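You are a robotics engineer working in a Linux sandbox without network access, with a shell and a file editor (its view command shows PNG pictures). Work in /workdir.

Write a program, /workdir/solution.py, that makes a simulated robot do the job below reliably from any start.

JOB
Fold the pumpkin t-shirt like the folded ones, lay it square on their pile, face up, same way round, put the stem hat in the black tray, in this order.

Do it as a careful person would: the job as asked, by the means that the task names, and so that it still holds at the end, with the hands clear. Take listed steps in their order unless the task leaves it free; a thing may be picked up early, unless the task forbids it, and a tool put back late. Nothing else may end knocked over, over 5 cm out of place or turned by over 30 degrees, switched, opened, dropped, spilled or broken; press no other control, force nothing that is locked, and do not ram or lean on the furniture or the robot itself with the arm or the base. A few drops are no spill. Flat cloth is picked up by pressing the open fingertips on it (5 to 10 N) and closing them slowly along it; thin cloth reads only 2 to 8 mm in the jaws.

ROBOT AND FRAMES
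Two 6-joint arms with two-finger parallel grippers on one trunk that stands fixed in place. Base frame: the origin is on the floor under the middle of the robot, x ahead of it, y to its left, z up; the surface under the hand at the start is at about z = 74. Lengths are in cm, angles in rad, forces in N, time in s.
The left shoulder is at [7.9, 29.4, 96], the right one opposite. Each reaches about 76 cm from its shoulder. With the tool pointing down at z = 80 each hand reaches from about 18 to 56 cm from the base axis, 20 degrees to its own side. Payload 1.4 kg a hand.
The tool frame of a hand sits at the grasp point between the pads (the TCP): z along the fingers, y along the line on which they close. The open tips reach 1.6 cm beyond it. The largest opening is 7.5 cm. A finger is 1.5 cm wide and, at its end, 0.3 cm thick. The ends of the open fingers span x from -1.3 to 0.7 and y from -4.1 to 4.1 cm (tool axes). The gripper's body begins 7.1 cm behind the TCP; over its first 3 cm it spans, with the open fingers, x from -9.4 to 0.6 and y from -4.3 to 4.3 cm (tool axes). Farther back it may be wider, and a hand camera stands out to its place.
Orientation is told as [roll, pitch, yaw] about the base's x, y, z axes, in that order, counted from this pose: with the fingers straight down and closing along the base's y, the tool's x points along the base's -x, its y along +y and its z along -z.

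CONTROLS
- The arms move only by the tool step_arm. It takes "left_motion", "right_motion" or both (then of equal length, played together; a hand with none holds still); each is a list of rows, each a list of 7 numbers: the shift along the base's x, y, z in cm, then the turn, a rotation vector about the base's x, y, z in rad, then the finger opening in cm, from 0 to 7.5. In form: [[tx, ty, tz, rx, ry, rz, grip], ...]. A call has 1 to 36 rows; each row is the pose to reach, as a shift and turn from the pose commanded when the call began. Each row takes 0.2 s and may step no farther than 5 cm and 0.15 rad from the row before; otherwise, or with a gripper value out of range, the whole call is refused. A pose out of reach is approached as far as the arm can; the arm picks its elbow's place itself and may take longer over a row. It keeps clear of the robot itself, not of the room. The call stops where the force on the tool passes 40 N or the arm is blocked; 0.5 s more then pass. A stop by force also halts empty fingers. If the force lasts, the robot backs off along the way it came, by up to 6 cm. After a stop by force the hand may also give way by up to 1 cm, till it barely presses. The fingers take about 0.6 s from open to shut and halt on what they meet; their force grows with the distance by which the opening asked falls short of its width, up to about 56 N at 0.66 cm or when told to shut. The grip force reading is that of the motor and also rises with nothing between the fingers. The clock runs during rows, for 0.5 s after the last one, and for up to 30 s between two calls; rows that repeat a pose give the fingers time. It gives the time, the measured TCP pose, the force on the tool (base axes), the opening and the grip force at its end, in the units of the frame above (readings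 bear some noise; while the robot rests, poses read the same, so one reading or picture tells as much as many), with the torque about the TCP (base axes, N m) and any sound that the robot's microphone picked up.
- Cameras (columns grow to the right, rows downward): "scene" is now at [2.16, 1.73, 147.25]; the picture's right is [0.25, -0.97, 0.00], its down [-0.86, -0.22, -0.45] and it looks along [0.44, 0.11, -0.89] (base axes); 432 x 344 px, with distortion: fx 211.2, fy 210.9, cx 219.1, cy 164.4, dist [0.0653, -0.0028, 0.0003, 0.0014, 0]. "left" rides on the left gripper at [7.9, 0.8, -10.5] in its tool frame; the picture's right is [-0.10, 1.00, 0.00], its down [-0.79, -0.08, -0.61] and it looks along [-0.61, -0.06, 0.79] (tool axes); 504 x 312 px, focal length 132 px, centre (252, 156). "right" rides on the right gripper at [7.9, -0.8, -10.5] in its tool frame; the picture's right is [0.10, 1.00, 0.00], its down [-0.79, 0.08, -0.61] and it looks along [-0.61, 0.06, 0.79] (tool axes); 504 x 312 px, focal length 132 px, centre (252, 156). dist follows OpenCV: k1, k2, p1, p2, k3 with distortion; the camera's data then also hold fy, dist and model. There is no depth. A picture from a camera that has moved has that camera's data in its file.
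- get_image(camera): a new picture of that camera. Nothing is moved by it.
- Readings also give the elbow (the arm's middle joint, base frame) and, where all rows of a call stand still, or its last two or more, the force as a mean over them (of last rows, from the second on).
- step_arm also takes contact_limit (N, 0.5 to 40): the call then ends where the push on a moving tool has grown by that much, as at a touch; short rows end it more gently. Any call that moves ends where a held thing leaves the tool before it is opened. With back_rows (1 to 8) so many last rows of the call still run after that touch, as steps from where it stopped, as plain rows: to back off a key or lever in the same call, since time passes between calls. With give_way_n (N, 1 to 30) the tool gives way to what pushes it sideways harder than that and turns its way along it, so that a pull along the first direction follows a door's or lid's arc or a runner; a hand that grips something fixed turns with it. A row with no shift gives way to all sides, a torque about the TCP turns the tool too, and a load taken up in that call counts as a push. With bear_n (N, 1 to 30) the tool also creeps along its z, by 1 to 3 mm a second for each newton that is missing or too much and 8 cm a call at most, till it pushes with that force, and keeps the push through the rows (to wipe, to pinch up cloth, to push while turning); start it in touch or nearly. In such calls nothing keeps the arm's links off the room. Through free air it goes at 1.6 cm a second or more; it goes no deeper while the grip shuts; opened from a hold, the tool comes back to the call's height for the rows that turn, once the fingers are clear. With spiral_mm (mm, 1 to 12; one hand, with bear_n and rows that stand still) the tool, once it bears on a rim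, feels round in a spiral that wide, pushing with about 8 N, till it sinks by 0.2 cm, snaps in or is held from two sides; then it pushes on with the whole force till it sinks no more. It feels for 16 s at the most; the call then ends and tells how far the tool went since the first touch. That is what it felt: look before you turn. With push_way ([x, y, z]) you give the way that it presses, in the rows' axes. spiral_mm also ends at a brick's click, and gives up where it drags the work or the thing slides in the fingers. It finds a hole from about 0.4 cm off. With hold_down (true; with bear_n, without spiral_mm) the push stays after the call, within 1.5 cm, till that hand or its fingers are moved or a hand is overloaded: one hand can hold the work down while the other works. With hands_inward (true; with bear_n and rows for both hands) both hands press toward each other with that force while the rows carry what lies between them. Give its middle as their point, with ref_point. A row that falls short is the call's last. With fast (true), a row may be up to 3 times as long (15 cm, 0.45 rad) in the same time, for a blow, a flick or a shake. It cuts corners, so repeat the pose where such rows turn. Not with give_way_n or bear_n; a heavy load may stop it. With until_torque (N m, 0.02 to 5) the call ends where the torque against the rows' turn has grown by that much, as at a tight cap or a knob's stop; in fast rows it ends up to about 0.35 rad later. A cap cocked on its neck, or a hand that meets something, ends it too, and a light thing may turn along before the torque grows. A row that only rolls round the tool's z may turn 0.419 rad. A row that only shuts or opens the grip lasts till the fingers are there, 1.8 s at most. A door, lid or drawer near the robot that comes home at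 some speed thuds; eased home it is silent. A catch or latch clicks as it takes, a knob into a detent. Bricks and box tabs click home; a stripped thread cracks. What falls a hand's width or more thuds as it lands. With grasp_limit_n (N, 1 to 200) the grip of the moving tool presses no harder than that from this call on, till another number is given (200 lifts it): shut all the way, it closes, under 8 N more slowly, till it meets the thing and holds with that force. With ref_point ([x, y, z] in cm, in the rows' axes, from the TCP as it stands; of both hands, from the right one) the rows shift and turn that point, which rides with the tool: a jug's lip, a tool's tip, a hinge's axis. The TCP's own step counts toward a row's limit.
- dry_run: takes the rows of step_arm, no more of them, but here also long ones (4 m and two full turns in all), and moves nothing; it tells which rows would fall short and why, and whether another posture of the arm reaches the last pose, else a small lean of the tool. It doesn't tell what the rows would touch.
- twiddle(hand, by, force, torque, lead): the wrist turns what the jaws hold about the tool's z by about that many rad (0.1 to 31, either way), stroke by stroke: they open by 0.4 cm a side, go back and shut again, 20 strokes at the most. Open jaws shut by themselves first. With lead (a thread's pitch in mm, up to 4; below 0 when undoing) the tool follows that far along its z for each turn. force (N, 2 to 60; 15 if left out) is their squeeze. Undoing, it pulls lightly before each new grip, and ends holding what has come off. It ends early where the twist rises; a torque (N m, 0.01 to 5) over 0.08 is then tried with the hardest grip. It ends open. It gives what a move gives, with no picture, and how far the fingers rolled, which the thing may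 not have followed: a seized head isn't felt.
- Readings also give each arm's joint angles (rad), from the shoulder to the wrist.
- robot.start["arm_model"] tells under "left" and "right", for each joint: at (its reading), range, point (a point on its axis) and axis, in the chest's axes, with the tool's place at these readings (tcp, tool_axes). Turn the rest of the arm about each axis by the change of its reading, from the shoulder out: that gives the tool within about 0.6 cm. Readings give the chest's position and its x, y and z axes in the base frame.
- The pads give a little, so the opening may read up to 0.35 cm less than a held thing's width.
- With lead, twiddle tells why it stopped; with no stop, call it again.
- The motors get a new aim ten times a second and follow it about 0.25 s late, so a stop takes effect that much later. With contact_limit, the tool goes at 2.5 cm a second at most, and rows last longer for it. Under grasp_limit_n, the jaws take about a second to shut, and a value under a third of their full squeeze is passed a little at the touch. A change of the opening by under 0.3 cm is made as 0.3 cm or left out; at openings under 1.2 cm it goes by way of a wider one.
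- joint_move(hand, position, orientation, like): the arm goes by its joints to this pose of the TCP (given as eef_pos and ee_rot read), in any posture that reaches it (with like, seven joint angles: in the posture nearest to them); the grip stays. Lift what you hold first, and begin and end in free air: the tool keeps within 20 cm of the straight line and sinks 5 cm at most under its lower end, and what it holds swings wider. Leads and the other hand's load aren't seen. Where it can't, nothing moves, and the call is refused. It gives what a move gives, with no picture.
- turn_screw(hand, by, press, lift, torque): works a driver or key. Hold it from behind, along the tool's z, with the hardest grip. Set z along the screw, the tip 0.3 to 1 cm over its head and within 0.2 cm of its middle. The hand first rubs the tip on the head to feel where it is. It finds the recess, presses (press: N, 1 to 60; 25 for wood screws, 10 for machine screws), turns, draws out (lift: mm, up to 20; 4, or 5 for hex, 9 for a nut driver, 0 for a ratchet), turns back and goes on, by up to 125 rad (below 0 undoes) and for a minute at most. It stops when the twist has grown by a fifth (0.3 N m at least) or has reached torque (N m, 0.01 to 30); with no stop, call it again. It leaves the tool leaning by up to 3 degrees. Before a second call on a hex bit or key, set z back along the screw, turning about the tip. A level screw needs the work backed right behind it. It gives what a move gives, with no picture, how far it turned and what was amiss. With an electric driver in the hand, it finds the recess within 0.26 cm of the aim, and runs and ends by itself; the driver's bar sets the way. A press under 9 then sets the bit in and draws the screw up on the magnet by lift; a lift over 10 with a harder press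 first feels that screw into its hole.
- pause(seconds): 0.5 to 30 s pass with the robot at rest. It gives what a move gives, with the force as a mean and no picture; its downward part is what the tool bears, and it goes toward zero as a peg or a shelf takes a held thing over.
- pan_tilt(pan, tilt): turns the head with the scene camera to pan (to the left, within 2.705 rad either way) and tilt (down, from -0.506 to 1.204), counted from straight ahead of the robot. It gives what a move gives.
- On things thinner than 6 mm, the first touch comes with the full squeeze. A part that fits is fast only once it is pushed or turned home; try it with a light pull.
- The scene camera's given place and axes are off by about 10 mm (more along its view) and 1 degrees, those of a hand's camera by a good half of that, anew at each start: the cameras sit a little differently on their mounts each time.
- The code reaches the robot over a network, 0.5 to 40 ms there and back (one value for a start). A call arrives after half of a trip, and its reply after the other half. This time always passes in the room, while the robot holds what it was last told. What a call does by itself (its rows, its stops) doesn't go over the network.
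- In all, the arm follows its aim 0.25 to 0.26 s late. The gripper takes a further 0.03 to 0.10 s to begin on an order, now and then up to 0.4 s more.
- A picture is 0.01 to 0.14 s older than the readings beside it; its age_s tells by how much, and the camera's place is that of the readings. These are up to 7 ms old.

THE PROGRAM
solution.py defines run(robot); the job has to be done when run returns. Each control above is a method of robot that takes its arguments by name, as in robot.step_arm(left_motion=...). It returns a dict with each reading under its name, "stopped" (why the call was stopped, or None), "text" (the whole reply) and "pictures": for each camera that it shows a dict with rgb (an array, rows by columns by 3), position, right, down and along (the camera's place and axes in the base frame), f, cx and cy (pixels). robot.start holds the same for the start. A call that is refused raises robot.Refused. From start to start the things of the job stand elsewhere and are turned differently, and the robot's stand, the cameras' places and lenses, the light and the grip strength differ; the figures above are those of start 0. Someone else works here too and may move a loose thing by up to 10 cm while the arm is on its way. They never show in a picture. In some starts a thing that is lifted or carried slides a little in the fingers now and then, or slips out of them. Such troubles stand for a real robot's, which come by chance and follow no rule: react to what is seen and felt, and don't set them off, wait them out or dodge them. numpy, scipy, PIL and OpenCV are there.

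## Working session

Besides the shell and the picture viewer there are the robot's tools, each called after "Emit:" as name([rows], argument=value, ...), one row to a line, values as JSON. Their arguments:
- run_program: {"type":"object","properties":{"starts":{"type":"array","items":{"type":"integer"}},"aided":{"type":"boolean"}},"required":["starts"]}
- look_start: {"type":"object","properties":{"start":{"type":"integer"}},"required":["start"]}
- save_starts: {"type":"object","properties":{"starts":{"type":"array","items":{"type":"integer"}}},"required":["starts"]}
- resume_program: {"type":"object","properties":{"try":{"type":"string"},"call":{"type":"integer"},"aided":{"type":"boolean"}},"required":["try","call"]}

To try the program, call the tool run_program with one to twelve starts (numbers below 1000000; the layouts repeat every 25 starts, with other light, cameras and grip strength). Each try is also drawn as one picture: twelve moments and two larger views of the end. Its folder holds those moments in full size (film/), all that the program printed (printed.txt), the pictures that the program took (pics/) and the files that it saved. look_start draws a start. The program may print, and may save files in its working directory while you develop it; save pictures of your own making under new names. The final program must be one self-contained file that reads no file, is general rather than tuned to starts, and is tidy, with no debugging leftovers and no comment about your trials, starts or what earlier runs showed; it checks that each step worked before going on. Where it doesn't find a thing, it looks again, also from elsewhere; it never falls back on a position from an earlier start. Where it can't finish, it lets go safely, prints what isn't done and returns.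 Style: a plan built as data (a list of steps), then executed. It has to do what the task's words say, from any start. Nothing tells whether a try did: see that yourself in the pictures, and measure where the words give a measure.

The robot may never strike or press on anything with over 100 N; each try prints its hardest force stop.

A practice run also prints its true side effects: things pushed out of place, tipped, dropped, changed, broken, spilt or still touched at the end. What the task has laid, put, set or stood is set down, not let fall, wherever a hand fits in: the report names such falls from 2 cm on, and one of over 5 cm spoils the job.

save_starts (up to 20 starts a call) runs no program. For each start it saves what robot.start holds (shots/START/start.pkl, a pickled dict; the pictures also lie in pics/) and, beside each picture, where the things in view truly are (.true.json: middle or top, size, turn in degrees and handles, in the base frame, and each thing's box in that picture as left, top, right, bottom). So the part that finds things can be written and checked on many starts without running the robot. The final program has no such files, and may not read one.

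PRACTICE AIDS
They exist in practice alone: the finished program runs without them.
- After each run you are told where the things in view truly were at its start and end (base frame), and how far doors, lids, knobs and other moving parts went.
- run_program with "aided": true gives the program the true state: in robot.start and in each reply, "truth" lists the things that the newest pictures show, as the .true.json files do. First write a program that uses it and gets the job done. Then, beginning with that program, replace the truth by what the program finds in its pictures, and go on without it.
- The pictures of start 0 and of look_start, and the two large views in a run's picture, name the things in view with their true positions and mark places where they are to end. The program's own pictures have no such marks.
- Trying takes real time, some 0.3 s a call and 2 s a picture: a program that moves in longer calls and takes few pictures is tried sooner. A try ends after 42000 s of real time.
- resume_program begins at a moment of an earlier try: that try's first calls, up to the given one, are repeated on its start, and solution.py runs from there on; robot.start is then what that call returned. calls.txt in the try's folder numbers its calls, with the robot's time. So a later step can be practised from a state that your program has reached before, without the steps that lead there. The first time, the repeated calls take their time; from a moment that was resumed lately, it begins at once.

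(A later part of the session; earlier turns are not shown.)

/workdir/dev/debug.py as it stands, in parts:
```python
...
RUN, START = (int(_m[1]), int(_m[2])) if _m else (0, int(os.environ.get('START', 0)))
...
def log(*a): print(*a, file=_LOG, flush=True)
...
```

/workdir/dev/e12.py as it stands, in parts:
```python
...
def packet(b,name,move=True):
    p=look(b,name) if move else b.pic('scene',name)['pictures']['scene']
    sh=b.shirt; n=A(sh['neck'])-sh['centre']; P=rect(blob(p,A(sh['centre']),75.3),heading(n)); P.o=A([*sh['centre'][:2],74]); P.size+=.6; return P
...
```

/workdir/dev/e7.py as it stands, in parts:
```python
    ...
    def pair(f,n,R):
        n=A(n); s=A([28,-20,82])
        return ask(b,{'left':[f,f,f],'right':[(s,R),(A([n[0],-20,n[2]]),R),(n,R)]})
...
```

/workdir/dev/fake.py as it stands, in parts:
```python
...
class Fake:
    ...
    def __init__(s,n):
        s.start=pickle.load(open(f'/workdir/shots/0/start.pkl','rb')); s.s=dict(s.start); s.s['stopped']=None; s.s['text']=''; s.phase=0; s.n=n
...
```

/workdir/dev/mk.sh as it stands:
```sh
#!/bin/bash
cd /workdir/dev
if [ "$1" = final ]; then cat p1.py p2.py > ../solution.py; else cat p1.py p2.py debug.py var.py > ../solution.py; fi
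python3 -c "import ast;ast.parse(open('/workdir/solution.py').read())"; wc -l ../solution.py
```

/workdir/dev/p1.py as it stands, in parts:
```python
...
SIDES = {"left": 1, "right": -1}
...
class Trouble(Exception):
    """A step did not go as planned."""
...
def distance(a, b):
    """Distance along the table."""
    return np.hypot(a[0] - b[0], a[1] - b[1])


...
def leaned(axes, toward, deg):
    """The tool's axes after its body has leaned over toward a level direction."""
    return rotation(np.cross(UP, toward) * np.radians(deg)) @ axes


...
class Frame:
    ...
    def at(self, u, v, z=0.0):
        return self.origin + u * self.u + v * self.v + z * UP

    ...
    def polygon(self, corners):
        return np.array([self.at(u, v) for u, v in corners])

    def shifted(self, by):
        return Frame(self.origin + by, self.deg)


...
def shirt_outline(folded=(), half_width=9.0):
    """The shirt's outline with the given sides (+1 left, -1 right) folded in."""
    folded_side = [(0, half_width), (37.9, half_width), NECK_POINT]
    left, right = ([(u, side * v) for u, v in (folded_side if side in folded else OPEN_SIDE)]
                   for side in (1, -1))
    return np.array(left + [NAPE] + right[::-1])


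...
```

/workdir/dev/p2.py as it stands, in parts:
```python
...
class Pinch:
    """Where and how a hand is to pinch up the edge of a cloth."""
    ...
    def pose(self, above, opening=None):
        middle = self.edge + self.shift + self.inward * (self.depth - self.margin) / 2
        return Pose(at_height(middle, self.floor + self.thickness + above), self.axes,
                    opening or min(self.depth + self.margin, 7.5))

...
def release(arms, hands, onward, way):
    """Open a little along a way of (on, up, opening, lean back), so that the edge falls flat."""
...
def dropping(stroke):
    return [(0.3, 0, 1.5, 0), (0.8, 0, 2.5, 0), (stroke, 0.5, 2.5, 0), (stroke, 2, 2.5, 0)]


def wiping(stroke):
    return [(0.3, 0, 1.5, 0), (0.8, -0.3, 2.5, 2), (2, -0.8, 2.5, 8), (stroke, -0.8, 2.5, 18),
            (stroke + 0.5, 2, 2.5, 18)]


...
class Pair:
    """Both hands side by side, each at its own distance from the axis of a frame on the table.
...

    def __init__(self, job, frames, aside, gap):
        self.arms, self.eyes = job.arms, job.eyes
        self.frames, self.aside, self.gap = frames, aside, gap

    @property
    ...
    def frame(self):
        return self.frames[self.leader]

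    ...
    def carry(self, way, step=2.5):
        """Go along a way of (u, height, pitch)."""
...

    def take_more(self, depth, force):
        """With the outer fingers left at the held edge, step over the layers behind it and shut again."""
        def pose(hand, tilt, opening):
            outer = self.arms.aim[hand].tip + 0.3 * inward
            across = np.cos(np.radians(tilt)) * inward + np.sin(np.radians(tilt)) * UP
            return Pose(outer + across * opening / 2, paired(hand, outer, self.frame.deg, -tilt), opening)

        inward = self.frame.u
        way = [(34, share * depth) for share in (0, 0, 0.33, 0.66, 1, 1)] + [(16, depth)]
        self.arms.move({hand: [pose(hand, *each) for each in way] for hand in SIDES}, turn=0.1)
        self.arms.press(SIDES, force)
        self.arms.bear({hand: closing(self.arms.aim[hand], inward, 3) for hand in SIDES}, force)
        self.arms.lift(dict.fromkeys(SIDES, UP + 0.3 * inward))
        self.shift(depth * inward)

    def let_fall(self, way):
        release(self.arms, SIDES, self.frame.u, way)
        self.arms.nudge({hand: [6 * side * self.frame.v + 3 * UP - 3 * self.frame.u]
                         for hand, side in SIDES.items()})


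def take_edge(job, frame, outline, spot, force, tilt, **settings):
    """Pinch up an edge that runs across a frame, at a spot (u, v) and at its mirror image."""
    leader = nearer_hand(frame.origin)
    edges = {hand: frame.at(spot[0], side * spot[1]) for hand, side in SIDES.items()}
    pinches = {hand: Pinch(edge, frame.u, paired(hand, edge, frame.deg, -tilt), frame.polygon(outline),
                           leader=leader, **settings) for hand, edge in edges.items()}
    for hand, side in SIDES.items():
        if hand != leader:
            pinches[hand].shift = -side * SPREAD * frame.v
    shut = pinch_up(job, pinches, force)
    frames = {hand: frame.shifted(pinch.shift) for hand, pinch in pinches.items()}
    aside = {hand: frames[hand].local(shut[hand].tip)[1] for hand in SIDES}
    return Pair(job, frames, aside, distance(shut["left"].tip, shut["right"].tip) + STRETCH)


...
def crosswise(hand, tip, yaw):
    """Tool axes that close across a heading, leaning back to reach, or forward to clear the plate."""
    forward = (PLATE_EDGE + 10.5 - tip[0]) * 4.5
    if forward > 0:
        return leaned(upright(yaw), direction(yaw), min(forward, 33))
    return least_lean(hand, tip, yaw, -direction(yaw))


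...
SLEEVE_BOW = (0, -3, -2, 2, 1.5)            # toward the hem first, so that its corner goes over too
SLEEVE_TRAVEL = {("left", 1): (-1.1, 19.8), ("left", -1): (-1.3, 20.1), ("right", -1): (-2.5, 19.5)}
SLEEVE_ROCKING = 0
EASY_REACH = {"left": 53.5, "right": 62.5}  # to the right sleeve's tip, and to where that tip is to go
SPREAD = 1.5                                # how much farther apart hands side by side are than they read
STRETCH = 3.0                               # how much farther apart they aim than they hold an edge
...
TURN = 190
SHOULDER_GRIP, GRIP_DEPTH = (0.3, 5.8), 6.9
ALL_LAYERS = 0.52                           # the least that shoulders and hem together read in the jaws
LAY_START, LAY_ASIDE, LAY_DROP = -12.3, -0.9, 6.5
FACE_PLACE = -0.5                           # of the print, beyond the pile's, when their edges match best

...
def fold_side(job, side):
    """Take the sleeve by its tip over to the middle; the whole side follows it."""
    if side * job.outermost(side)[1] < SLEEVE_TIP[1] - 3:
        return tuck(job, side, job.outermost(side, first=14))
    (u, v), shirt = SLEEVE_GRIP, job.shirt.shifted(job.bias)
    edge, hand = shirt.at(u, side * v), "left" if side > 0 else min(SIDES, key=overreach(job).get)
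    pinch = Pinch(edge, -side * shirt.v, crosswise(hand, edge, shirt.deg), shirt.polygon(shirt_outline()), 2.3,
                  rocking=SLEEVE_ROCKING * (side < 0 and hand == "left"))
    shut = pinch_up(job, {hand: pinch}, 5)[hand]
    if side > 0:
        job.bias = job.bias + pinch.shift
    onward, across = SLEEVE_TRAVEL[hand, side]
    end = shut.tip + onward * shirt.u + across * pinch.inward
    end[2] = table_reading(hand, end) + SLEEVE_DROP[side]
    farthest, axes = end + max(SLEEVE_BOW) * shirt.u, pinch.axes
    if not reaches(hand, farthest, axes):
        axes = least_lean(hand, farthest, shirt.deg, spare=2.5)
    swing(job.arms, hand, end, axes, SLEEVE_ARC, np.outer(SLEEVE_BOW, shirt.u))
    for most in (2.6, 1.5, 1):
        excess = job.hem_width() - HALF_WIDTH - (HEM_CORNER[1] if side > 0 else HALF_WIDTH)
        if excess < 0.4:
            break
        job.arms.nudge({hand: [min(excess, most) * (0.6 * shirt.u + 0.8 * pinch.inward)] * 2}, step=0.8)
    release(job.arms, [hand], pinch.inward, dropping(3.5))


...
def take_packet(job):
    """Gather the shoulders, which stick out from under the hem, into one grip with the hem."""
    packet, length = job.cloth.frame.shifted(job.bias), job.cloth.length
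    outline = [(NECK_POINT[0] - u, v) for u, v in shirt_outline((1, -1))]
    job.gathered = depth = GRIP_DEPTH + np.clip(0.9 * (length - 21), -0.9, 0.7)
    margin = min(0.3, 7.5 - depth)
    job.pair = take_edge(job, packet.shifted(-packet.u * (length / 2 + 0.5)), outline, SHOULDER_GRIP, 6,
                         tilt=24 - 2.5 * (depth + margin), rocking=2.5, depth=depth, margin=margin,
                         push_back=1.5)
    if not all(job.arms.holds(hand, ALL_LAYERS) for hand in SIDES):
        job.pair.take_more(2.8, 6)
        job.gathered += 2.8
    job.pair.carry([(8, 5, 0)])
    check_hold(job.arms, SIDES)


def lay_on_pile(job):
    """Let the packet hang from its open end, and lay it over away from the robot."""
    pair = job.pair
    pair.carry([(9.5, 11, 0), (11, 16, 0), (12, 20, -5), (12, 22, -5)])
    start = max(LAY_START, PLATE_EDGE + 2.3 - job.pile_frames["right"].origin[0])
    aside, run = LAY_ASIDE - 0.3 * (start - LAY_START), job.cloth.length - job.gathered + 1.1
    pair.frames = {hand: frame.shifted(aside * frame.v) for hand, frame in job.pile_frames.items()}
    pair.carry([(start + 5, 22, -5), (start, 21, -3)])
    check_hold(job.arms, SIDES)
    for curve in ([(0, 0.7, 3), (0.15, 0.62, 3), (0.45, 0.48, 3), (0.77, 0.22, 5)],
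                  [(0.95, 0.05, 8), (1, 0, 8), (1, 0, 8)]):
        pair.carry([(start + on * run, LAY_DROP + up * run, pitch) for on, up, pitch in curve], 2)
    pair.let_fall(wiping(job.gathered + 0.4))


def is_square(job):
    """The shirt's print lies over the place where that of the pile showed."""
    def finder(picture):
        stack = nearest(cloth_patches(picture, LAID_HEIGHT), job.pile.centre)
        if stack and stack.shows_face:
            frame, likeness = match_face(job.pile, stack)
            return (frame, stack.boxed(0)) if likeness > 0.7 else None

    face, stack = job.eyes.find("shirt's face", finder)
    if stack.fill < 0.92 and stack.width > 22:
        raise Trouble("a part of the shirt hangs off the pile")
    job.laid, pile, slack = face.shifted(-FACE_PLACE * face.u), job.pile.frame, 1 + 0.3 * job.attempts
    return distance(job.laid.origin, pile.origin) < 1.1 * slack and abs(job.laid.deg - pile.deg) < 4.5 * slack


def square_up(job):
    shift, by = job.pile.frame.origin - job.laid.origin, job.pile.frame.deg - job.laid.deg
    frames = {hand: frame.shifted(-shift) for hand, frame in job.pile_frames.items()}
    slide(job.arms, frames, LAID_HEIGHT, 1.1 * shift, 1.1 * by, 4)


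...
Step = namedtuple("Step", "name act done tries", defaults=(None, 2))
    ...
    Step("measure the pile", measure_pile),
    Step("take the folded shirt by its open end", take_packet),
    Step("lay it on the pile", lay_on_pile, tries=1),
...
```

```bash
cd /workdir/dev; python3 - <<'E'
import re
s=open('p2.py').read()
def rep(a,b):
    global s
    assert s.count(a)==1,(s.count(a),a)
    s=s.replace(a,b)
i=s.index('    def take_more'); j=s.index('    def let_fall')
s=s[:i]+s[j:]
rep('''    def let_fall(self, way):
        release(self.arms, SIDES, self.frame.u, way)
''','''    def let_fall(self, way, sense=1):
        release(self.arms, SIDES, sense * self.frame.u, way)
''')
rep('''    def __init__(self, job, frames, aside, gap):
        self.arms, self.eyes = job.arms, job.eyes
        self.frames, self.aside, self.gap = frames, aside, gap
''','''    def __init__(self, job, frames, aside, gap, thickness=0.0):
        self.arms, self.eyes = job.arms, job.eyes
        self.frames, self.aside, self.gap = frames, aside, gap
        self.thickness = thickness      # of the thinner of the two holds, as the jaws shut on it
''')
rep('''    return Pair(job, frames, aside, distance(shut["left"].tip, shut["right"].tip) + STRETCH)
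''','''    return Pair(job, frames, aside, distance(shut["left"].tip, shut["right"].tip) + STRETCH,
                min(pose.grip for pose in shut.values()))
''')
rep('''    return [(0.3, 0, 1.5, 0), (0.8, -0.3, 2.5, 2), (2, -0.8, 2.5, 8), (stroke, -0.8, 2.5, 18),
            (stroke + 0.5, 2, 2.5, 18)]
''','''    return [(0.4, 0, 1.7, 0), (1.1, -0.2, 3.2, 1), (1.7, -0.3, WIPE_GRIP, 3), (2.9, -0.6, WIPE_GRIP, 8),
            (stroke + 0.9, -0.6, WIPE_GRIP, 18), (stroke + 1.4, 2, WIPE_GRIP, 18)]
''')
rep('''SLEEVE_TRAVEL = {("left", 1): (-1.1, 19.8), ("left", -1): (-1.3, 20.1), ("right", -1): (-2.5, 19.5)}
SLEEVE_ROCKING = 0
''','''SLEEVE_TRAVEL = {("left", 1): (-1.0, 19.8), ("left", -1): (-0.4, 20.3), ("right", -1): (-1.5, 19.8)}
SLEEVE_DEPTH, SLEEVE_TILT, WIPE_GRIP = 2.3, 3, 4.2
''')
rep('''SHOULDER_GRIP, GRIP_DEPTH = (0.3, 5.8), 6.9
ALL_LAYERS = 0.52                           # the least that shoulders and hem together read in the jaws
''','''SHOULDER_GRIP, GRIP_DEPTHS = (0.3, 5.8), (7.2, 8.5, 8.5)
ALL_LAYERS = 0.58                           # the least that shoulders and hem together read in the jaws
''')
rep('''FACE_PLACE = -0.5                           # of the print''','''FACE_PLACE = (-0.5, 0.6)                    # of the print''')
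rep('''    pinch = Pinch(edge, -side * shirt.v, crosswise(hand, edge, shirt.deg), shirt.polygon(shirt_outline()), 2.3,
                  rocking=SLEEVE_ROCKING * (side < 0 and hand == "left"))
''','''    axes = crosswise(hand, edge, shirt.deg)
    pinch = Pinch(edge, -side * shirt.v, leaned(axes, side * shirt.v, SLEEVE_TILT),
                  shirt.polygon(shirt_outline()), SLEEVE_DEPTH)
''')
rep('''    farthest, axes = end + max(SLEEVE_BOW) * shirt.u, pinch.axes
''','''    farthest = end + max(SLEEVE_BOW) * shirt.u
''')
rep('''    release(job.arms, [hand], pinch.inward, dropping(3.5))
''','''    release(job.arms, [hand], pinch.inward, dropping(SLEEVE_DEPTH + 1.2))
''')
i=s.index('    job.gathered = depth = GRIP_DEPTH'); j=s.index('    job.pair.carry([(8, 5, 0)])')
s=s[:i]+'''    job.gathered = depth = GRIP_DEPTHS[job.attempts] + np.clip(0.5 * (length - 21), -0.3, 0.4)
    margin = min(0.3, 7.5 - depth)
    job.pair = take_edge(job, packet.shifted(-packet.u * (length / 2 + 0.5)), outline, SHOULDER_GRIP, 6,
                         tilt=24 - 2.5 * (depth + margin), rocking=2.5, depth=depth, margin=margin,
                         push_back=1.5)
    if job.pair.thickness < ALL_LAYERS and not job.attempts:
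        job.pair.let_fall(dropping(depth - 1), sense=-1)
        raise Trouble("the hem is not in the grip")
'''+s[j:]
rep('''    job.pair.carry([(8, 5, 0)])''','''    job.pair.carry([(depth + 1, 5, 0)])''')
rep('''    pair.carry([(9.5, 11, 0), (11, 16, 0), (12, 20, -5), (12, 22, -5)])''','''    pair.carry([(job.gathered + on, up, pitch) for on, up, pitch in ((2.5, 11, 0), (4, 16, 0), (5, 20, -5), (5, 22, -5))])''')
rep('''    job.laid, pile, slack = face.shifted(-FACE_PLACE * face.u), job.pile.frame, 1 + 0.3 * job.attempts
    return distance(job.laid.origin, pile.origin) < 1.1 * slack and abs(job.laid.deg - pile.deg) < 4.5 * slack
''','''    job.laid = face.shifted(face.origin - face.at(*FACE_PLACE))
    pile, slack = job.pile.frame, 1 + 0.3 * job.attempts
    return distance(job.laid.origin, pile.origin) < 1.2 * slack and abs(job.laid.deg - pile.deg) < 6.5 * slack
''')
rep('''1.1 * shift, 1.1 * by, 4)''','''1.05 * shift, 0.85 * by, 4)''')
rep('''Step("take the folded shirt by its open end", take_packet),''','''Step("take the folded shirt by its open end", take_packet, tries=len(GRIP_DEPTHS)),''')
open('p2.py','w').write(s)
E
cat > var.py <<'E'
if START in (306, 308, 310, 300, 309, 304):
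    SLEEVE_DEPTH = 3.1; SLEEVE_TRAVEL = {k: (a - 0.2, b - 0.9) for k, (a, b) in SLEEVE_TRAVEL.items()}
if START in (303, 307): GRIP_DEPTHS = (4.6, 8.5, 8.5)
log('  > variant', SLEEVE_DEPTH, GRIP_DEPTHS)
E
./mk.sh; python3 fake.py 8 10 2>&1 | tail -12; cat fake.py | head -60
```

```text
1456 ../solution.py
8 t 275
10 t 274
# offline smoke test: an ideal robot that returns saved pictures
import sys,pickle,glob,json,os,numpy as np,runpy
from scipy.spatial.transform import Rotation as Rot
from view import load
def things(n): return json.load(open(glob.glob(f'/workdir/shots/{n}/pics/*scene.true.json')[0]))['things']
def centre(n,name): return np.array([t for t in things(n) if t['name']==name][0]['centre'])*[1,1,0]
class Fake:
    class Refused(Exception): pass
    def __init__(s,n):
        s.start=pickle.load(open(f'/workdir/shots/0/start.pkl','rb')); s.s=dict(s.start); s.s['stopped']=None; s.s['text']=''; s.phase=0; s.n=n
    def step_arm(s,**kw):
        s.s=dict(s.s); n=None
        for h in ('left','right'):
            m=kw.get(h+'_motion')
            if m is None: continue
            m=np.array(m); assert len(m)<=36 and n in (None,len(m)); n=len(m)
            full=np.vstack([np.zeros(7),m]); st=np.linalg.norm(np.diff(full[:,:3],axis=0),axis=1).max(); r=Rot.from_rotvec(full[:,3:6]); tr=(r[1:]*r[:-1].inv()).magnitude().max()
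            assert st<=5 and tr<=.15 and m[:,6].min()>=0 and m[:,6].max()<=7.5,(st,tr)
            s.s[h+'_eef_pos']=np.array(s.s[h+'_eef_pos'])+m[-1,:3]; s.s[h+'_ee_rot']=list((Rot.from_rotvec(m[-1,3:6])*Rot.from_euler('xyz',s.s[h+'_ee_rot'])).as_euler('xyz'))
            s.s[h+'_opening']=round(max(.8,m[-1,6]),2)
            if 'bear_n' in kw: s.s[h+'_eef_pos'][2]=75.8
        s.s['time_s']+=.2*n+.5; return s.s
    def get_image(s,camera):
        if camera!='scene': return s.s
        p=[s.start['pictures']['scene'],None,load('15_0','B')[0],load('15_0','P')[0],load('15_0','X')[0],load('15_0','T')[0],load('19_0','Y')[0],load('19_0','Y')[0]][s.phase]
        if p is None: p=dict(s.start['pictures']['scene'])
        d=centre(s.n,'pumpkin t-shirt')-centre(0,'pumpkin t-shirt'); d[0]*=s.phase<3
        return {**s.s,'pictures':{'scene':{**p,'position':p['position']+d}}}
    def pan_tilt(s,**k): return s.s
    def pause(s,**k): return s.s
os.makedirs('/tmp/f',exist_ok=True); os.chdir('/tmp/f')
for n in sys.argv[1:]:
    os.environ['START']=n; g=runpy.run_path('/workdir/solution.py'); G=g['run'].__globals__; r=Fake(int(n)%25)
    G['match']=lambda *a,**k:(np.zeros(3),1.); G['mount_error']=lambda *a:np.zeros(3); G['white_balance']=lambda p:np.array([1.05,1.22,1.27]); ft=G['find_tray']; G['find_tray']=lambda p,*a: None if a else ft(p)
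    fh=G['find_hat']; G['find_hat']=lambda p,near,close=False: near if close else (near if r.phase==7 else fh(p,near))
    G['Pinch'].left_behind=lambda s,p:False; G['match_face']=lambda a,b:(a.frame.shifted(np.array([1.5,0,0])),.9)
    def stepper(st,phase):
        def act(job): job.bias=np.array([1.3,.5,0]); st.act(job); r.phase=phase; job.see_shirt() if phase==3 else job.see_packet() if phase==5 else 0
        return st._replace(act=act)
    P=G['PLAN']
    for i,st in enumerate(P):
        for key,ph in (('left side',1),('right side',2),('pull the hem',3),('hem up',4),('round',5),('lay it',6),('hat',7)):
            if key in st.name: P[i]=stepper(st,ph)
        if 'left side' in st.name: P[i]=P[i]._replace(done=lambda job,d=st.done:d(job) or r.phase>=1)
    if 'D' in G: G['D'].resume=None
    g['run'](r); print(n,'t',round(r.s['time_s']))
```

```bash
cd /workdir/dev; cp p1.py old_p1_32.py; cp p2.py old_p2_32.py; cp var.py old_var_32.py
```

```text
(no output)
```

Emit:
run_program(starts=[300,303,304,305,306,307,308,309,310,331,333,335], aided=true)

```text
start 300: the program ran to its end; ended at 228 s after 186 calls; force stops 0; side effects: none; picture: runs/032_start300/film.png
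truly, at the start (base frame, cm): pumpkin t-shirt middle [39.7, 18.5, 74.2], its own corners (two of the hem, then the upper outer ends) [[19.2, 3.4, 74.2], [19.2, 33.6, 74.3], [49.8, 41.5, 74.3], [49.8, -4.5, 74.3]], the middle of its top edge [57.7, 18.5, 74.2], 100% lying open; stem hat middle [62.2, -5.8, 76.3], turned 137.0 degrees; tray top [47.7, -21.5, 74.4], turned -90.0 degrees; folded pumpkin t-shirt middle [28.5, -16.6, 77.0], turned -89.0 degrees; folded pumpkin t-shirt middle [29.2, -17.2, 75.0], turned -91.0 degrees; black tray middle [47.7, -21.5, 74.9], turned -90.0 degrees; blue plug middle [40.2, 49.6, 74.7], turned 90.0 degrees; red plug middle [48.2, 49.3, 74.7], turned 90.0 degrees; yellow plug middle [44.2, 56.6, 74.7], turned 90.0 degrees
truly, at the end (base frame, cm): pumpkin t-shirt middle [27.1, -16.9, 79.1], its own corners (two of the hem, then the upper outer ends) [[34.3, -12.2, 78.8], [35.2, -23.8, 78.8], [28.8, -13.7, 79.0], [30.9, -18.5, 78.7]], the middle of its top edge [36.9, -15.7, 78.2], 30% lying open; stem hat middle [48.0, -21.2, 76.7], turned 151.0 degrees; tray top [47.7, -21.5, 74.4], turned -90.0 degrees; blue plug middle [40.2, 49.6, 74.7], turned 90.0 degrees; yellow plug middle [44.2, 56.6, 74.7], turned 90.0 degrees; red plug middle [48.2, 49.3, 74.7], turned 90.0 degrees; black plug middle [36.2, 70.3, 74.7], turned 90.0 degrees; folded pumpkin t-shirt middle [28.5, -16.6, 77.0], turned -89.0 degrees; folded pumpkin t-shirt middle [29.2, -17.2, 75.0], turned -91.0 degrees; black tray middle [47.7, -21.5, 74.9], turned -90.0 degrees; red tie bar middle [55.7, -63.8, 75.2], turned 0.0 degrees

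start 303: the program ran to its end; ended at 244 s after 204 calls; force stops 0; side effects: none; picture: runs/032_start303/film.png
truly, at the start (base frame, cm): pumpkin t-shirt middle [43.6, 9.3, 74.2], its own corners (two of the hem, then the upper outer ends) [[23.3, -6.0, 74.2], [22.9, 24.1, 74.3], [53.4, 32.4, 74.3], [54.0, -13.6, 74.3]], the middle of its top edge [61.6, 9.5, 74.2], 100% lying open; stem hat middle [60.7, -19.6, 76.3], turned -112.0 degrees; tray top [52.7, -31.5, 74.4], turned -90.0 degrees; folded pumpkin t-shirt middle [33.3, -25.8, 77.0], turned -90.0 degrees; folded pumpkin t-shirt middle [33.9, -26.4, 75.0], turned -92.0 degrees; black tray middle [52.7, -31.5, 74.9], turned -90.0 degrees; blue plug middle [45.2, 39.6, 74.7], turned 90.0 degrees; red plug middle [53.2, 39.3, 74.7], turned 90.0 degrees
truly, at the end (base frame, cm): pumpkin t-shirt middle [31.2, -26.6, 79.2], its own corners (two of the hem, then the upper outer ends) [[38.1, -22.4, 78.7], [37.2, -30.0, 79.0], [35.3, -25.5, 79.8], [34.4, -30.1, 78.9]], the middle of its top edge [41.5, -26.0, 78.2], 31% lying open; stem hat middle [53.4, -31.5, 76.7], turned -125.0 degrees; tray top [52.7, -31.5, 74.4], turned -90.0 degrees; folded pumpkin t-shirt middle [33.2, -25.8, 77.0], turned -90.0 degrees; folded pumpkin t-shirt middle [33.9, -26.4, 75.0], turned -92.0 degrees; black plug middle [41.2, 60.3, 74.7], turned 90.0 degrees; blue plug middle [45.2, 39.6, 74.7], turned 90.0 degrees; yellow plug middle [49.2, 46.6, 74.7], turned 90.0 degrees; red plug middle [53.2, 39.3, 74.7], turned 90.0 degrees; black tray middle [52.7, -31.5, 74.9], turned -90.0 degrees
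Trouble in 'take the folded shirt by its open end': the hem is not in the grip

start 304: the program ran to its end; ended at 238 s after 189 calls; force stops 0; side effects: none; picture: runs/032_start304/film.png
truly, at the start (base frame, cm): pumpkin t-shirt middle [40.0, 9.7, 74.2], its own corners (two of the hem, then the upper outer ends) [[19.6, -5.5, 74.2], [19.4, 24.6, 74.2], [49.9, 32.8, 74.3], [50.2, -13.2, 74.3]], the middle of its top edge [58.0, 9.8, 74.2], 100% lying open; stem hat middle [55.1, -15.7, 76.3], turned -140.0 degrees; tray top [47.7, -31.5, 74.4], turned -90.0 degrees; folded pumpkin t-shirt middle [28.1, -23.9, 77.0], turned -92.0 degrees; folded pumpkin t-shirt middle [28.7, -24.6, 75.0], turned -94.0 degrees; black tray middle [47.7, -31.5, 74.9], turned -90.0 degrees; blue plug middle [40.2, 39.6, 74.7], turned 90.0 degrees
truly, at the end (base frame, cm): pumpkin t-shirt middle [27.0, -23.9, 79.1], its own corners (two of the hem, then the upper outer ends) [[35.6, -20.0, 79.1], [36.4, -27.6, 79.3], [27.8, -19.2, 79.4], [30.5, -29.8, 79.0]], the middle of its top edge [36.4, -24.6, 78.7], 27% lying open; stem hat middle [48.1, -31.7, 76.7], turned -159.0 degrees; tray top [47.7, -31.5, 74.4], turned -90.0 degrees; black plug middle [36.2, 60.3, 74.7], turned 90.0 degrees; folded pumpkin t-shirt middle [28.1, -23.9, 77.0], turned -92.0 degrees; blue plug middle [40.2, 39.6, 74.7], turned 90.0 degrees; folded pumpkin t-shirt middle [28.7, -24.6, 75.0], turned -94.0 degrees; yellow plug middle [44.2, 46.6, 74.7], turned 90.0 degrees; black lead middle [35.5, 74.6, 74.6]; red plug middle [48.2, 39.3, 74.7], turned 90.0 degrees; black tray middle [47.7, -31.5, 74.9], turned -90.0 degrees

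start 305: the program ran to its end; ended at 233 s after 191 calls; force stops 0; side effects: none; picture: runs/032_start305/film.png
truly, at the start (base frame, cm): pumpkin t-shirt middle [38.0, 20.1, 74.2], its own corners (two of the hem, then the upper outer ends) [[18.2, 4.1, 74.2], [16.8, 34.2, 74.2], [46.9, 43.6, 74.3], [49.2, -2.4, 74.3]], the middle of its top edge [56.0, 21.0, 74.2], 100% lying open; stem hat middle [52.9, -11.2, 76.3], turned -96.0 degrees; tray top [47.7, -21.5, 74.4], turned -90.0 degrees; folded pumpkin t-shirt middle [27.6, -14.7, 77.0], turned -89.0 degrees; blue plug middle [40.2, 49.6, 74.7], turned 90.0 degrees; folded pumpkin t-shirt middle [28.3, -15.4, 75.0], turned -92.0 degrees; red plug middle [48.2, 49.3, 74.7], turned 90.0 degrees; black tray middle [47.7, -21.5, 74.9], turned -90.0 degrees; red tie bar middle [55.7, -63.8, 75.2], turned 0.0 degrees; yellow plug middle [44.2, 56.6, 74.7], turned 90.0 degrees
truly, at the end (base frame, cm): pumpkin t-shirt middle [26.5, -15.6, 78.9], its own corners (two of the hem, then the upper outer ends) [[34.5, -10.4, 78.6], [34.9, -24.1, 77.7], [29.0, -12.8, 79.1], [29.5, -18.4, 78.6]], the middle of its top edge [35.9, -14.9, 78.8], 31% lying open; stem hat middle [47.7, -21.4, 76.7], turned -106.0 degrees; tray top [47.7, -21.5, 74.4], turned -90.0 degrees; blue plug middle [40.2, 49.6, 74.7], turned 90.0 degrees; yellow plug middle [44.2, 56.6, 74.7], turned 90.0 degrees; red plug middle [48.2, 49.3, 74.7], turned 90.0 degrees; folded pumpkin t-shirt middle [27.6, -14.7, 77.0], turned -89.0 degrees; folded pumpkin t-shirt middle [28.3, -15.4, 75.0], turned -92.0 degrees; black tray middle [47.7, -21.5, 74.9], turned -90.0 degrees; black lead middle [35.5, 84.6, 74.6];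 red tie bar middle [55.7, -63.8, 75.2], turned 0.0 degrees

start 306: the program ran to its end; ended at 225 s after 189 calls; force stops 0; side effects: none; picture: runs/032_start306/film.png
truly, at the start (base frame, cm): pumpkin t-shirt middle [42.7, 19.8, 74.2], its own corners (two of the hem, then the upper outer ends) [[21.7, 5.3, 74.2], [22.6, 35.4, 74.3], [53.5, 42.5, 74.3], [52.1, -3.5, 74.3]], the middle of its top edge [60.7, 19.3, 74.2], 100% lying open; stem hat middle [58.6, -9.2, 76.3], turned -106.0 degrees; tray top [52.7, -21.5, 74.4], turned -90.0 degrees; folded pumpkin t-shirt middle [33.1, -16.1, 77.0], turned -88.0 degrees; folded pumpkin t-shirt middle [33.8, -16.7, 75.0], turned -90.0 degrees; red tie bar middle [60.7, -63.8, 75.2], turned 0.0 degrees; blue eye lever middle [61.5, -68.5, 75.3], turned 0.0 degrees; black tray middle [52.7, -21.5, 74.9], turned -90.0 degrees; blue eye lever middle [61.5, -73.5, 75.3], turned 0.0 degrees; eyeball middle [70.7, -65.8, 75.7], turned -125.0 degrees
truly, at the end (base frame, cm): pumpkin t-shirt middle [32.4, -16.4, 79.3], its own corners (two of the hem, then the upper outer ends) [[39.9, -10.6, 78.8], [40.5, -22.5, 78.6], [33.7, -13.1, 79.6], [35.1, -18.9, 78.5]], the middle of its top edge [41.8, -13.8, 78.3], 29% lying open; stem hat middle [52.5, -20.9, 76.7], turned -97.0 degrees; tray top [52.7, -21.5, 74.4], turned -90.0 degrees; blue plug middle [45.2, 49.6, 74.7], turned 90.0 degrees; yellow plug middle [49.2, 56.6, 74.7], turned 90.0 degrees; black plug middle [41.2, 70.3, 74.7], turned 90.0 degrees; folded pumpkin t-shirt middle [33.1, -16.1, 77.0], turned -88.0 degrees; red plug middle [53.2, 49.3, 74.7], turned 90.0 degrees; folded pumpkin t-shirt middle [33.8, -16.7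, 75.0], turned -90.0 degrees; black tray middle [52.7, -21.5, 74.9], turned -90.0 degrees

start 307: the program ran to its end; ended at 253 s after 215 calls; force stops 0; side effects: none; picture: runs/032_start307/film.png
truly, at the start (base frame, cm): pumpkin t-shirt middle [39.7, 23.5, 74.2], its own corners (two of the hem, then the upper outer ends) [[19.2, 8.4, 74.2], [19.2, 38.6, 74.3], [49.8, 46.5, 74.3], [49.8, 0.5, 74.3]], the middle of its top edge [57.7, 23.5, 74.2], 100% lying open; stem hat middle [52.7, -5.8, 76.3], turned -72.0 degrees; tray top [47.7, -16.5, 74.4], turned -90.0 degrees; red tie bar middle [55.7, -58.8, 75.2], turned 0.0 degrees; blue eye lever middle [56.5, -63.5, 75.3], turned 0.0 degrees; blue eye lever middle [56.5, -68.5, 75.3], turned 0.0 degrees; eyeball middle [65.7, -60.8, 75.7], turned -125.0 degrees; black tray middle [47.7, -16.5, 74.9], turned -90.0 degrees; blue plug middle [40.2, 54.6, 74.7], turned 90.0 degrees; folded pumpkin t-shirt middle [28.2, -11.6, 77.0], turned -87.0 degrees; folded pumpkin t-shirt middle [28.9, -12.2, 75.0], turned -89.0 degrees; eyeball middle [65.7, -68.0, 75.7], turned -65.0 degrees; red plug middle [48.2, 54.3, 74.7], turned 90.0 degrees
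truly, at the end (base frame, cm): pumpkin t-shirt middle [27.6, -12.3, 79.2], its own corners (two of the hem, then the upper outer ends) [[34.8, -4.5, 79.1], [35.2, -17.2, 78.7], [31.0, -9.2, 79.1], [32.2, -13.6, 78.6]], the middle of its top edge [37.0, -10.2, 78.2], 30% lying open; stem hat middle [47.4, -16.1, 76.7], turned -88.0 degrees; tray top [47.7, -16.5, 74.4], turned -90.0 degrees; blue plug middle [40.2, 54.6, 74.7], turned 90.0 degrees; yellow plug middle [44.2, 61.6, 74.7], turned 90.0 degrees; red plug middle [48.2, 54.3, 74.7], turned 90.0 degrees; black plug middle [36.2, 75.3, 74.7], turned 90.0 degrees; folded pumpkin t-shirt middle [28.2, -11.6, 77.0], turned -87.0 degrees; folded pumpkin t-shirt middle [28.9, -12.2, 75.0], turned -89.0 degrees; red tie bar middle [55.7, -58.8, 75.2], turned 0.0 degrees; black tray middle [47.7, -16.5, 74.9], turned -90.0 degrees; blue eye lever middle [56.5, -63.5, 75.3], turned 0.0 degrees
Trouble in 'take the folded shirt by its open end': the hem is not in the grip

start 308: the program ran to its end; ended at 242 s after 194 calls; force stops 0; side effects: none; picture: runs/032_start308/film.png
truly, at the start (base frame, cm): pumpkin t-shirt middle [44.3, 14.6, 74.2], its own corners (two of the hem, then the upper outer ends) [[24.4, -1.3, 74.2], [23.2, 28.8, 74.3], [53.5, 38.0, 74.3], [55.3, -8.0, 74.3]], the middle of its top edge [62.3, 15.3, 74.2], 100% lying open; stem hat middle [60.3, -15.6, 76.3], turned 111.0 degrees; tray top [52.7, -26.5, 74.4], turned -90.0 degrees; folded pumpkin t-shirt middle [33.4, -19.4, 77.0], turned -85.0 degrees; folded pumpkin t-shirt middle [34.1, -19.8, 75.0], turned -87.0 degrees; black tray middle [52.7, -26.5, 74.9], turned -90.0 degrees; blue plug middle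 [45.2, 44.6, 74.7], turned 90.0 degrees
truly, at the end (base frame, cm): pumpkin t-shirt middle [32.2, -19.5, 79.2], its own corners (two of the hem, then the upper outer ends) [[39.3, -13.4, 78.9], [40.2, -24.1, 78.6], [35.1, -15.6, 79.2], [38.2, -20.9, 78.6]], the middle of its top edge [42.2, -19.4, 78.3], 29% lying open; stem hat middle [53.4, -26.6, 76.7], turned 103.0 degrees; tray top [52.7, -26.5, 74.4], turned -90.0 degrees; blue plug middle [45.2, 44.6, 74.7], turned 90.0 degrees; black plug middle [41.2, 65.3, 74.7], turned 90.0 degrees; folded pumpkin t-shirt middle [33.4, -19.4, 77.0], turned -85.0 degrees; yellow plug middle [49.2, 51.6, 74.7], turned 90.0 degrees; folded pumpkin t-shirt middle [34.1, -19.8, 75.0], turned -87.0 degrees; red plug middle [53.2, 44.3, 74.7], turned 90.0 degrees; black tray middle [52.7, -26.5, 74.9], turned -90.0 degrees; black lead middle [40.5, 79.6, 74.6]

start 309: the program ran to its end; ended at 215 s after 176 calls; force stops 0; side effects: none; picture: runs/032_start309/film.png
truly, at the start (base frame, cm): pumpkin t-shirt middle [37.7, 25.2, 74.2], its own corners (two of the hem, then the upper outer ends) [[17.7, 9.5, 74.2], [16.7, 39.6, 74.2], [47.0, 48.6, 74.3], [48.5, 2.5, 74.3]], the middle of its top edge [55.7, 25.8, 74.2], 100% lying open; stem hat middle [55.5, 1.6, 76.3], turned 169.0 degrees; tray top [47.7, -16.5, 74.4], turned -90.0 degrees; folded pumpkin t-shirt middle [28.2, -9.8, 77.0], turned -89.0 degrees; folded pumpkin t-shirt middle [28.8, -10.5, 75.0], turned -92.0 degrees; black tray middle [47.7, -16.5, 74.9], turned -90.0 degrees; blue plug middle [40.2, 54.6, 74.7], turned 90.0 degrees; red plug middle [48.2, 54.3, 74.7], turned 90.0 degrees
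truly, at the end (base frame, cm): pumpkin t-shirt middle [27.7, -10.2, 79.6], its own corners (two of the hem, then the upper outer ends) [[35.2, -5.9, 78.6], [35.1, -15.4, 78.6], [29.6, -5.9, 79.7], [32.3, -14.3, 79.2]], the middle of its top edge [36.6, -9.4, 79.4], 23% lying open; stem hat middle [48.3, -16.2, 76.7], turned 175.0 degrees; tray top [47.7, -16.5, 74.4], turned -90.0 degrees; blue plug middle [40.2, 54.6, 74.7], turned 90.0 degrees; yellow plug middle [44.2, 61.6, 74.7], turned 90.0 degrees; red plug middle [48.2, 54.3, 74.7], turned 90.0 degrees; folded pumpkin t-shirt middle [28.1, -9.8, 77.0], turned -90.0 degrees; folded pumpkin t-shirt middle [28.8, -10.5, 75.0], turned -92.0 degrees; red tie bar middle [55.7, -58.8, 75.2], turned 0.0 degrees; black tray middle [47.7, -16.5, 74.9], turned -90.0 degrees

start 310: the program ran to its end; ended at 259 s after 210 calls; force stops 0; side effects: none; picture: runs/032_start310/film.png
truly, at the start (base frame, cm): pumpkin t-shirt middle [47.3, 14.7, 74.2], its own corners (two of the hem, then the upper outer ends) [[26.2, 0.4, 74.2], [27.4, 30.5, 74.2], [58.2, 37.3, 74.3], [56.5, -8.7, 74.3]], the middle of its top edge [65.3, 14.0, 74.2], 100% lying open; stem hat middle [56.9, -14.4, 76.3], turned -6.0 degrees; tray top [52.7, -26.5, 74.4], turned -90.0 degrees; folded pumpkin t-shirt middle [32.7, -19.5, 77.0], turned -89.0 degrees; folded pumpkin t-shirt middle [33.4, -20.2, 75.0], turned -92.0 degrees; black tray middle [52.7, -26.5, 74.9], turned -90.0 degrees; blue plug middle [45.2, 44.6, 74.7], turned 90.0 degrees
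truly, at the end (base frame, cm): pumpkin t-shirt middle [31.1, -20.2, 79.3], its own corners (two of the hem, then the upper outer ends) [[39.0, -13.7, 78.7], [38.7, -23.7, 78.7], [33.1, -15.2, 79.6], [34.5, -25.0, 79.1]], the middle of its top edge [40.5, -20.3, 78.2], 26% lying open; stem hat middle [54.4, -26.5, 76.7], turned -21.0 degrees; tray top [52.7, -26.5, 74.4], turned -90.0 degrees; blue plug middle [45.2, 44.6, 74.7], turned 90.0 degrees; black plug middle [41.2, 65.3, 74.7], turned 90.0 degrees; folded pumpkin t-shirt middle [32.7, -19.5, 77.0], turned -89.0 degrees; yellow plug middle [49.2, 51.6, 74.7], turned 90.0 degrees; folded pumpkin t-shirt middle [33.3, -20.2, 75.0], turned -92.0 degrees; red plug middle [53.2, 44.3, 74.7], turned 90.0 degrees; black lead middle [40.5, 79.6, 74.6]; black tray middle [52.7, -26.5, 74.9], turned -90.0 degrees
Trouble in 'take the folded shirt by its open end': the hem is not in the grip

start 331: the program ran to its end; ended at 223 s after 192 calls; force stops 0; side effects: none; picture: runs/032_start331/film.png
truly, at the start (base frame, cm): pumpkin t-shirt middle [42.7, 19.8, 74.2], its own corners (two of the hem, then the upper outer ends) [[21.7, 5.3, 74.2], [22.6, 35.4, 74.3], [53.5, 42.5, 74.3], [52.1, -3.5, 74.3]], the middle of its top edge [60.7, 19.3, 74.2], 100% lying open; stem hat middle [58.6, -9.2, 76.3], turned -106.0 degrees; tray top [52.7, -21.5, 74.4], turned -90.0 degrees; folded pumpkin t-shirt middle [33.1, -16.1, 77.0], turned -88.0 degrees; folded pumpkin t-shirt middle [33.8, -16.7, 75.0], turned -90.0 degrees; black tray middle [52.7, -21.5, 74.9], turned -90.0 degrees
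truly, at the end (base frame, cm): pumpkin t-shirt middle [32.1, -16.5, 79.2], its own corners (two of the hem, then the upper outer ends) [[40.2, -13.5, 78.8], [39.9, -22.8, 78.7], [35.7, -13.8, 79.3], [35.1, -18.7, 78.7]], the middle of its top edge [41.4, -14.8, 78.3], 29% lying open; stem hat middle [53.5, -21.4, 76.7], turned -103.0 degrees; tray top [52.7, -21.5, 74.4], turned -90.0 degrees; blue plug middle [45.2, 49.6, 74.7], turned 90.0 degrees; yellow plug middle [49.2, 56.6, 74.7], turned 90.0 degrees; black plug middle [41.2, 70.3, 74.7], turned 90.0 degrees; folded pumpkin t-shirt middle [33.1, -16.1, 77.0], turned -88.0 degrees; red plug middle [53.2, 49.3, 74.7], turned 90.0 degrees; folded pumpkin t-shirt middle [33.8, -16.7, 75.0], turned -90.0 degrees; black tray middle [52.7, -21.5, 74.9], turned -90.0 degrees

start 333: the program ran to its end; ended at 245 s after 193 calls; force stops 0; side effects: none; picture: runs/032_start333/film.png
truly, at the start (base frame, cm): pumpkin t-shirt middle [44.3, 14.6, 74.2], its own corners (two of the hem, then the upper outer ends) [[24.4, -1.3, 74.2], [23.2, 28.8, 74.3], [53.5, 38.0, 74.3], [55.3, -8.0, 74.3]], the middle of its top edge [62.3, 15.3, 74.2], 100% lying open; stem hat middle [60.3, -15.6, 76.3], turned 111.0 degrees; tray top [52.7, -26.5, 74.4], turned -90.0 degrees; blue plug middle [45.2, 44.6, 74.7], turned 90.0 degrees; red tie bar middle [60.7, -68.8, 75.2], turned 0.0 degrees; red plug middle [53.2, 44.3, 74.7], turned 90.0 degrees; folded pumpkin t-shirt middle [33.4, -19.4, 77.0], turned -85.0 degrees; folded pumpkin t-shirt middle [34.1, -19.8, 75.0], turned -87.0 degrees; blue eye lever middle [61.5, -73.5, 75.3], turned 0.0 degrees; black tray middle [52.7, -26.5, 74.9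], turned -90.0 degrees; yellow plug middle [49.2, 51.6, 74.7], turned 90.0 degrees; blue eye lever middle [61.5, -78.5, 75.3], turned 0.0 degrees
truly, at the end (base frame, cm): pumpkin t-shirt middle [31.9, -20.3, 79.1], its own corners (two of the hem, then the upper outer ends) [[38.3, -12.2, 78.6], [39.7, -25.4, 78.7], [35.1, -16.8, 79.1], [35.0, -23.1, 78.7]], the middle of its top edge [41.9, -18.1, 78.2], 31% lying open; stem hat middle [52.9, -27.5, 76.7], turned 102.0 degrees; tray top [52.7, -26.5, 74.4], turned -90.0 degrees; blue plug middle [45.2, 44.6, 74.7], turned 90.0 degrees; black plug middle [41.2, 65.3, 74.7], turned 90.0 degrees; folded pumpkin t-shirt middle [33.4, -19.4, 77.0], turned -85.0 degrees; yellow plug middle [49.2, 51.6, 74.7], turned 90.0 degrees; folded pumpkin t-shirt middle [34.1, -19.8, 75.0], turned -87.0 degrees; red plug middle [53.2, 44.3, 74.7], turned 90.0 degrees; black tray middle [52.7, -26.5, 74.9], turned -90.0 degrees

start 335: the program ran to its end; ended at 251 s after 201 calls; force stops 0; side effects: none; picture: runs/032_start335/film.png
truly, at the start (base frame, cm): pumpkin t-shirt middle [47.3, 14.7, 74.2], its own corners (two of the hem, then the upper outer ends) [[26.2, 0.4, 74.2], [27.4, 30.5, 74.2], [58.2, 37.3, 74.3], [56.5, -8.7, 74.3]], the middle of its top edge [65.3, 14.0, 74.2], 100% lying open; stem hat middle [56.9, -14.4, 76.3], turned -6.0 degrees; tray top [52.7, -26.5, 74.4], turned -90.0 degrees; folded pumpkin t-shirt middle [32.7, -19.5, 77.0], turned -89.0 degrees; folded pumpkin t-shirt middle [33.4, -20.2, 75.0], turned -92.0 degrees; blue plug middle [45.2, 44.6, 74.7], turned 90.0 degrees; black tray middle [52.7, -26.5, 74.9], turned -90.0 degrees
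truly, at the end (base frame, cm): pumpkin t-shirt middle [31.4, -19.1, 79.3], its own corners (two of the hem, then the upper outer ends) [[38.5, -12.2, 78.6], [39.2, -24.6, 78.7], [32.6, -15.9, 79.1], [34.5, -22.7, 78.6]], the middle of its top edge [41.1, -19.8, 78.2], 29% lying open; stem hat middle [53.0, -26.6, 76.7], turned -20.0 degrees; tray top [52.7, -26.5, 74.4], turned -90.0 degrees; blue plug middle [45.2, 44.6, 74.7], turned 90.0 degrees; black plug middle [41.2, 65.3, 74.7], turned 90.0 degrees; folded pumpkin t-shirt middle [32.7, -19.6, 77.0], turned -89.0 degrees; folded pumpkin t-shirt middle [33.4, -20.2, 75.0], turned -92.0 degrees; yellow plug middle [49.2, 51.6, 74.7], turned 90.0 degrees; red plug middle [53.2, 44.3, 74.7], turned 90.0 degrees; black lead middle [40.5, 79.6, 74.6]; black tray middle [52.7, -26.5, 74.9], turned -90.0 degrees
```

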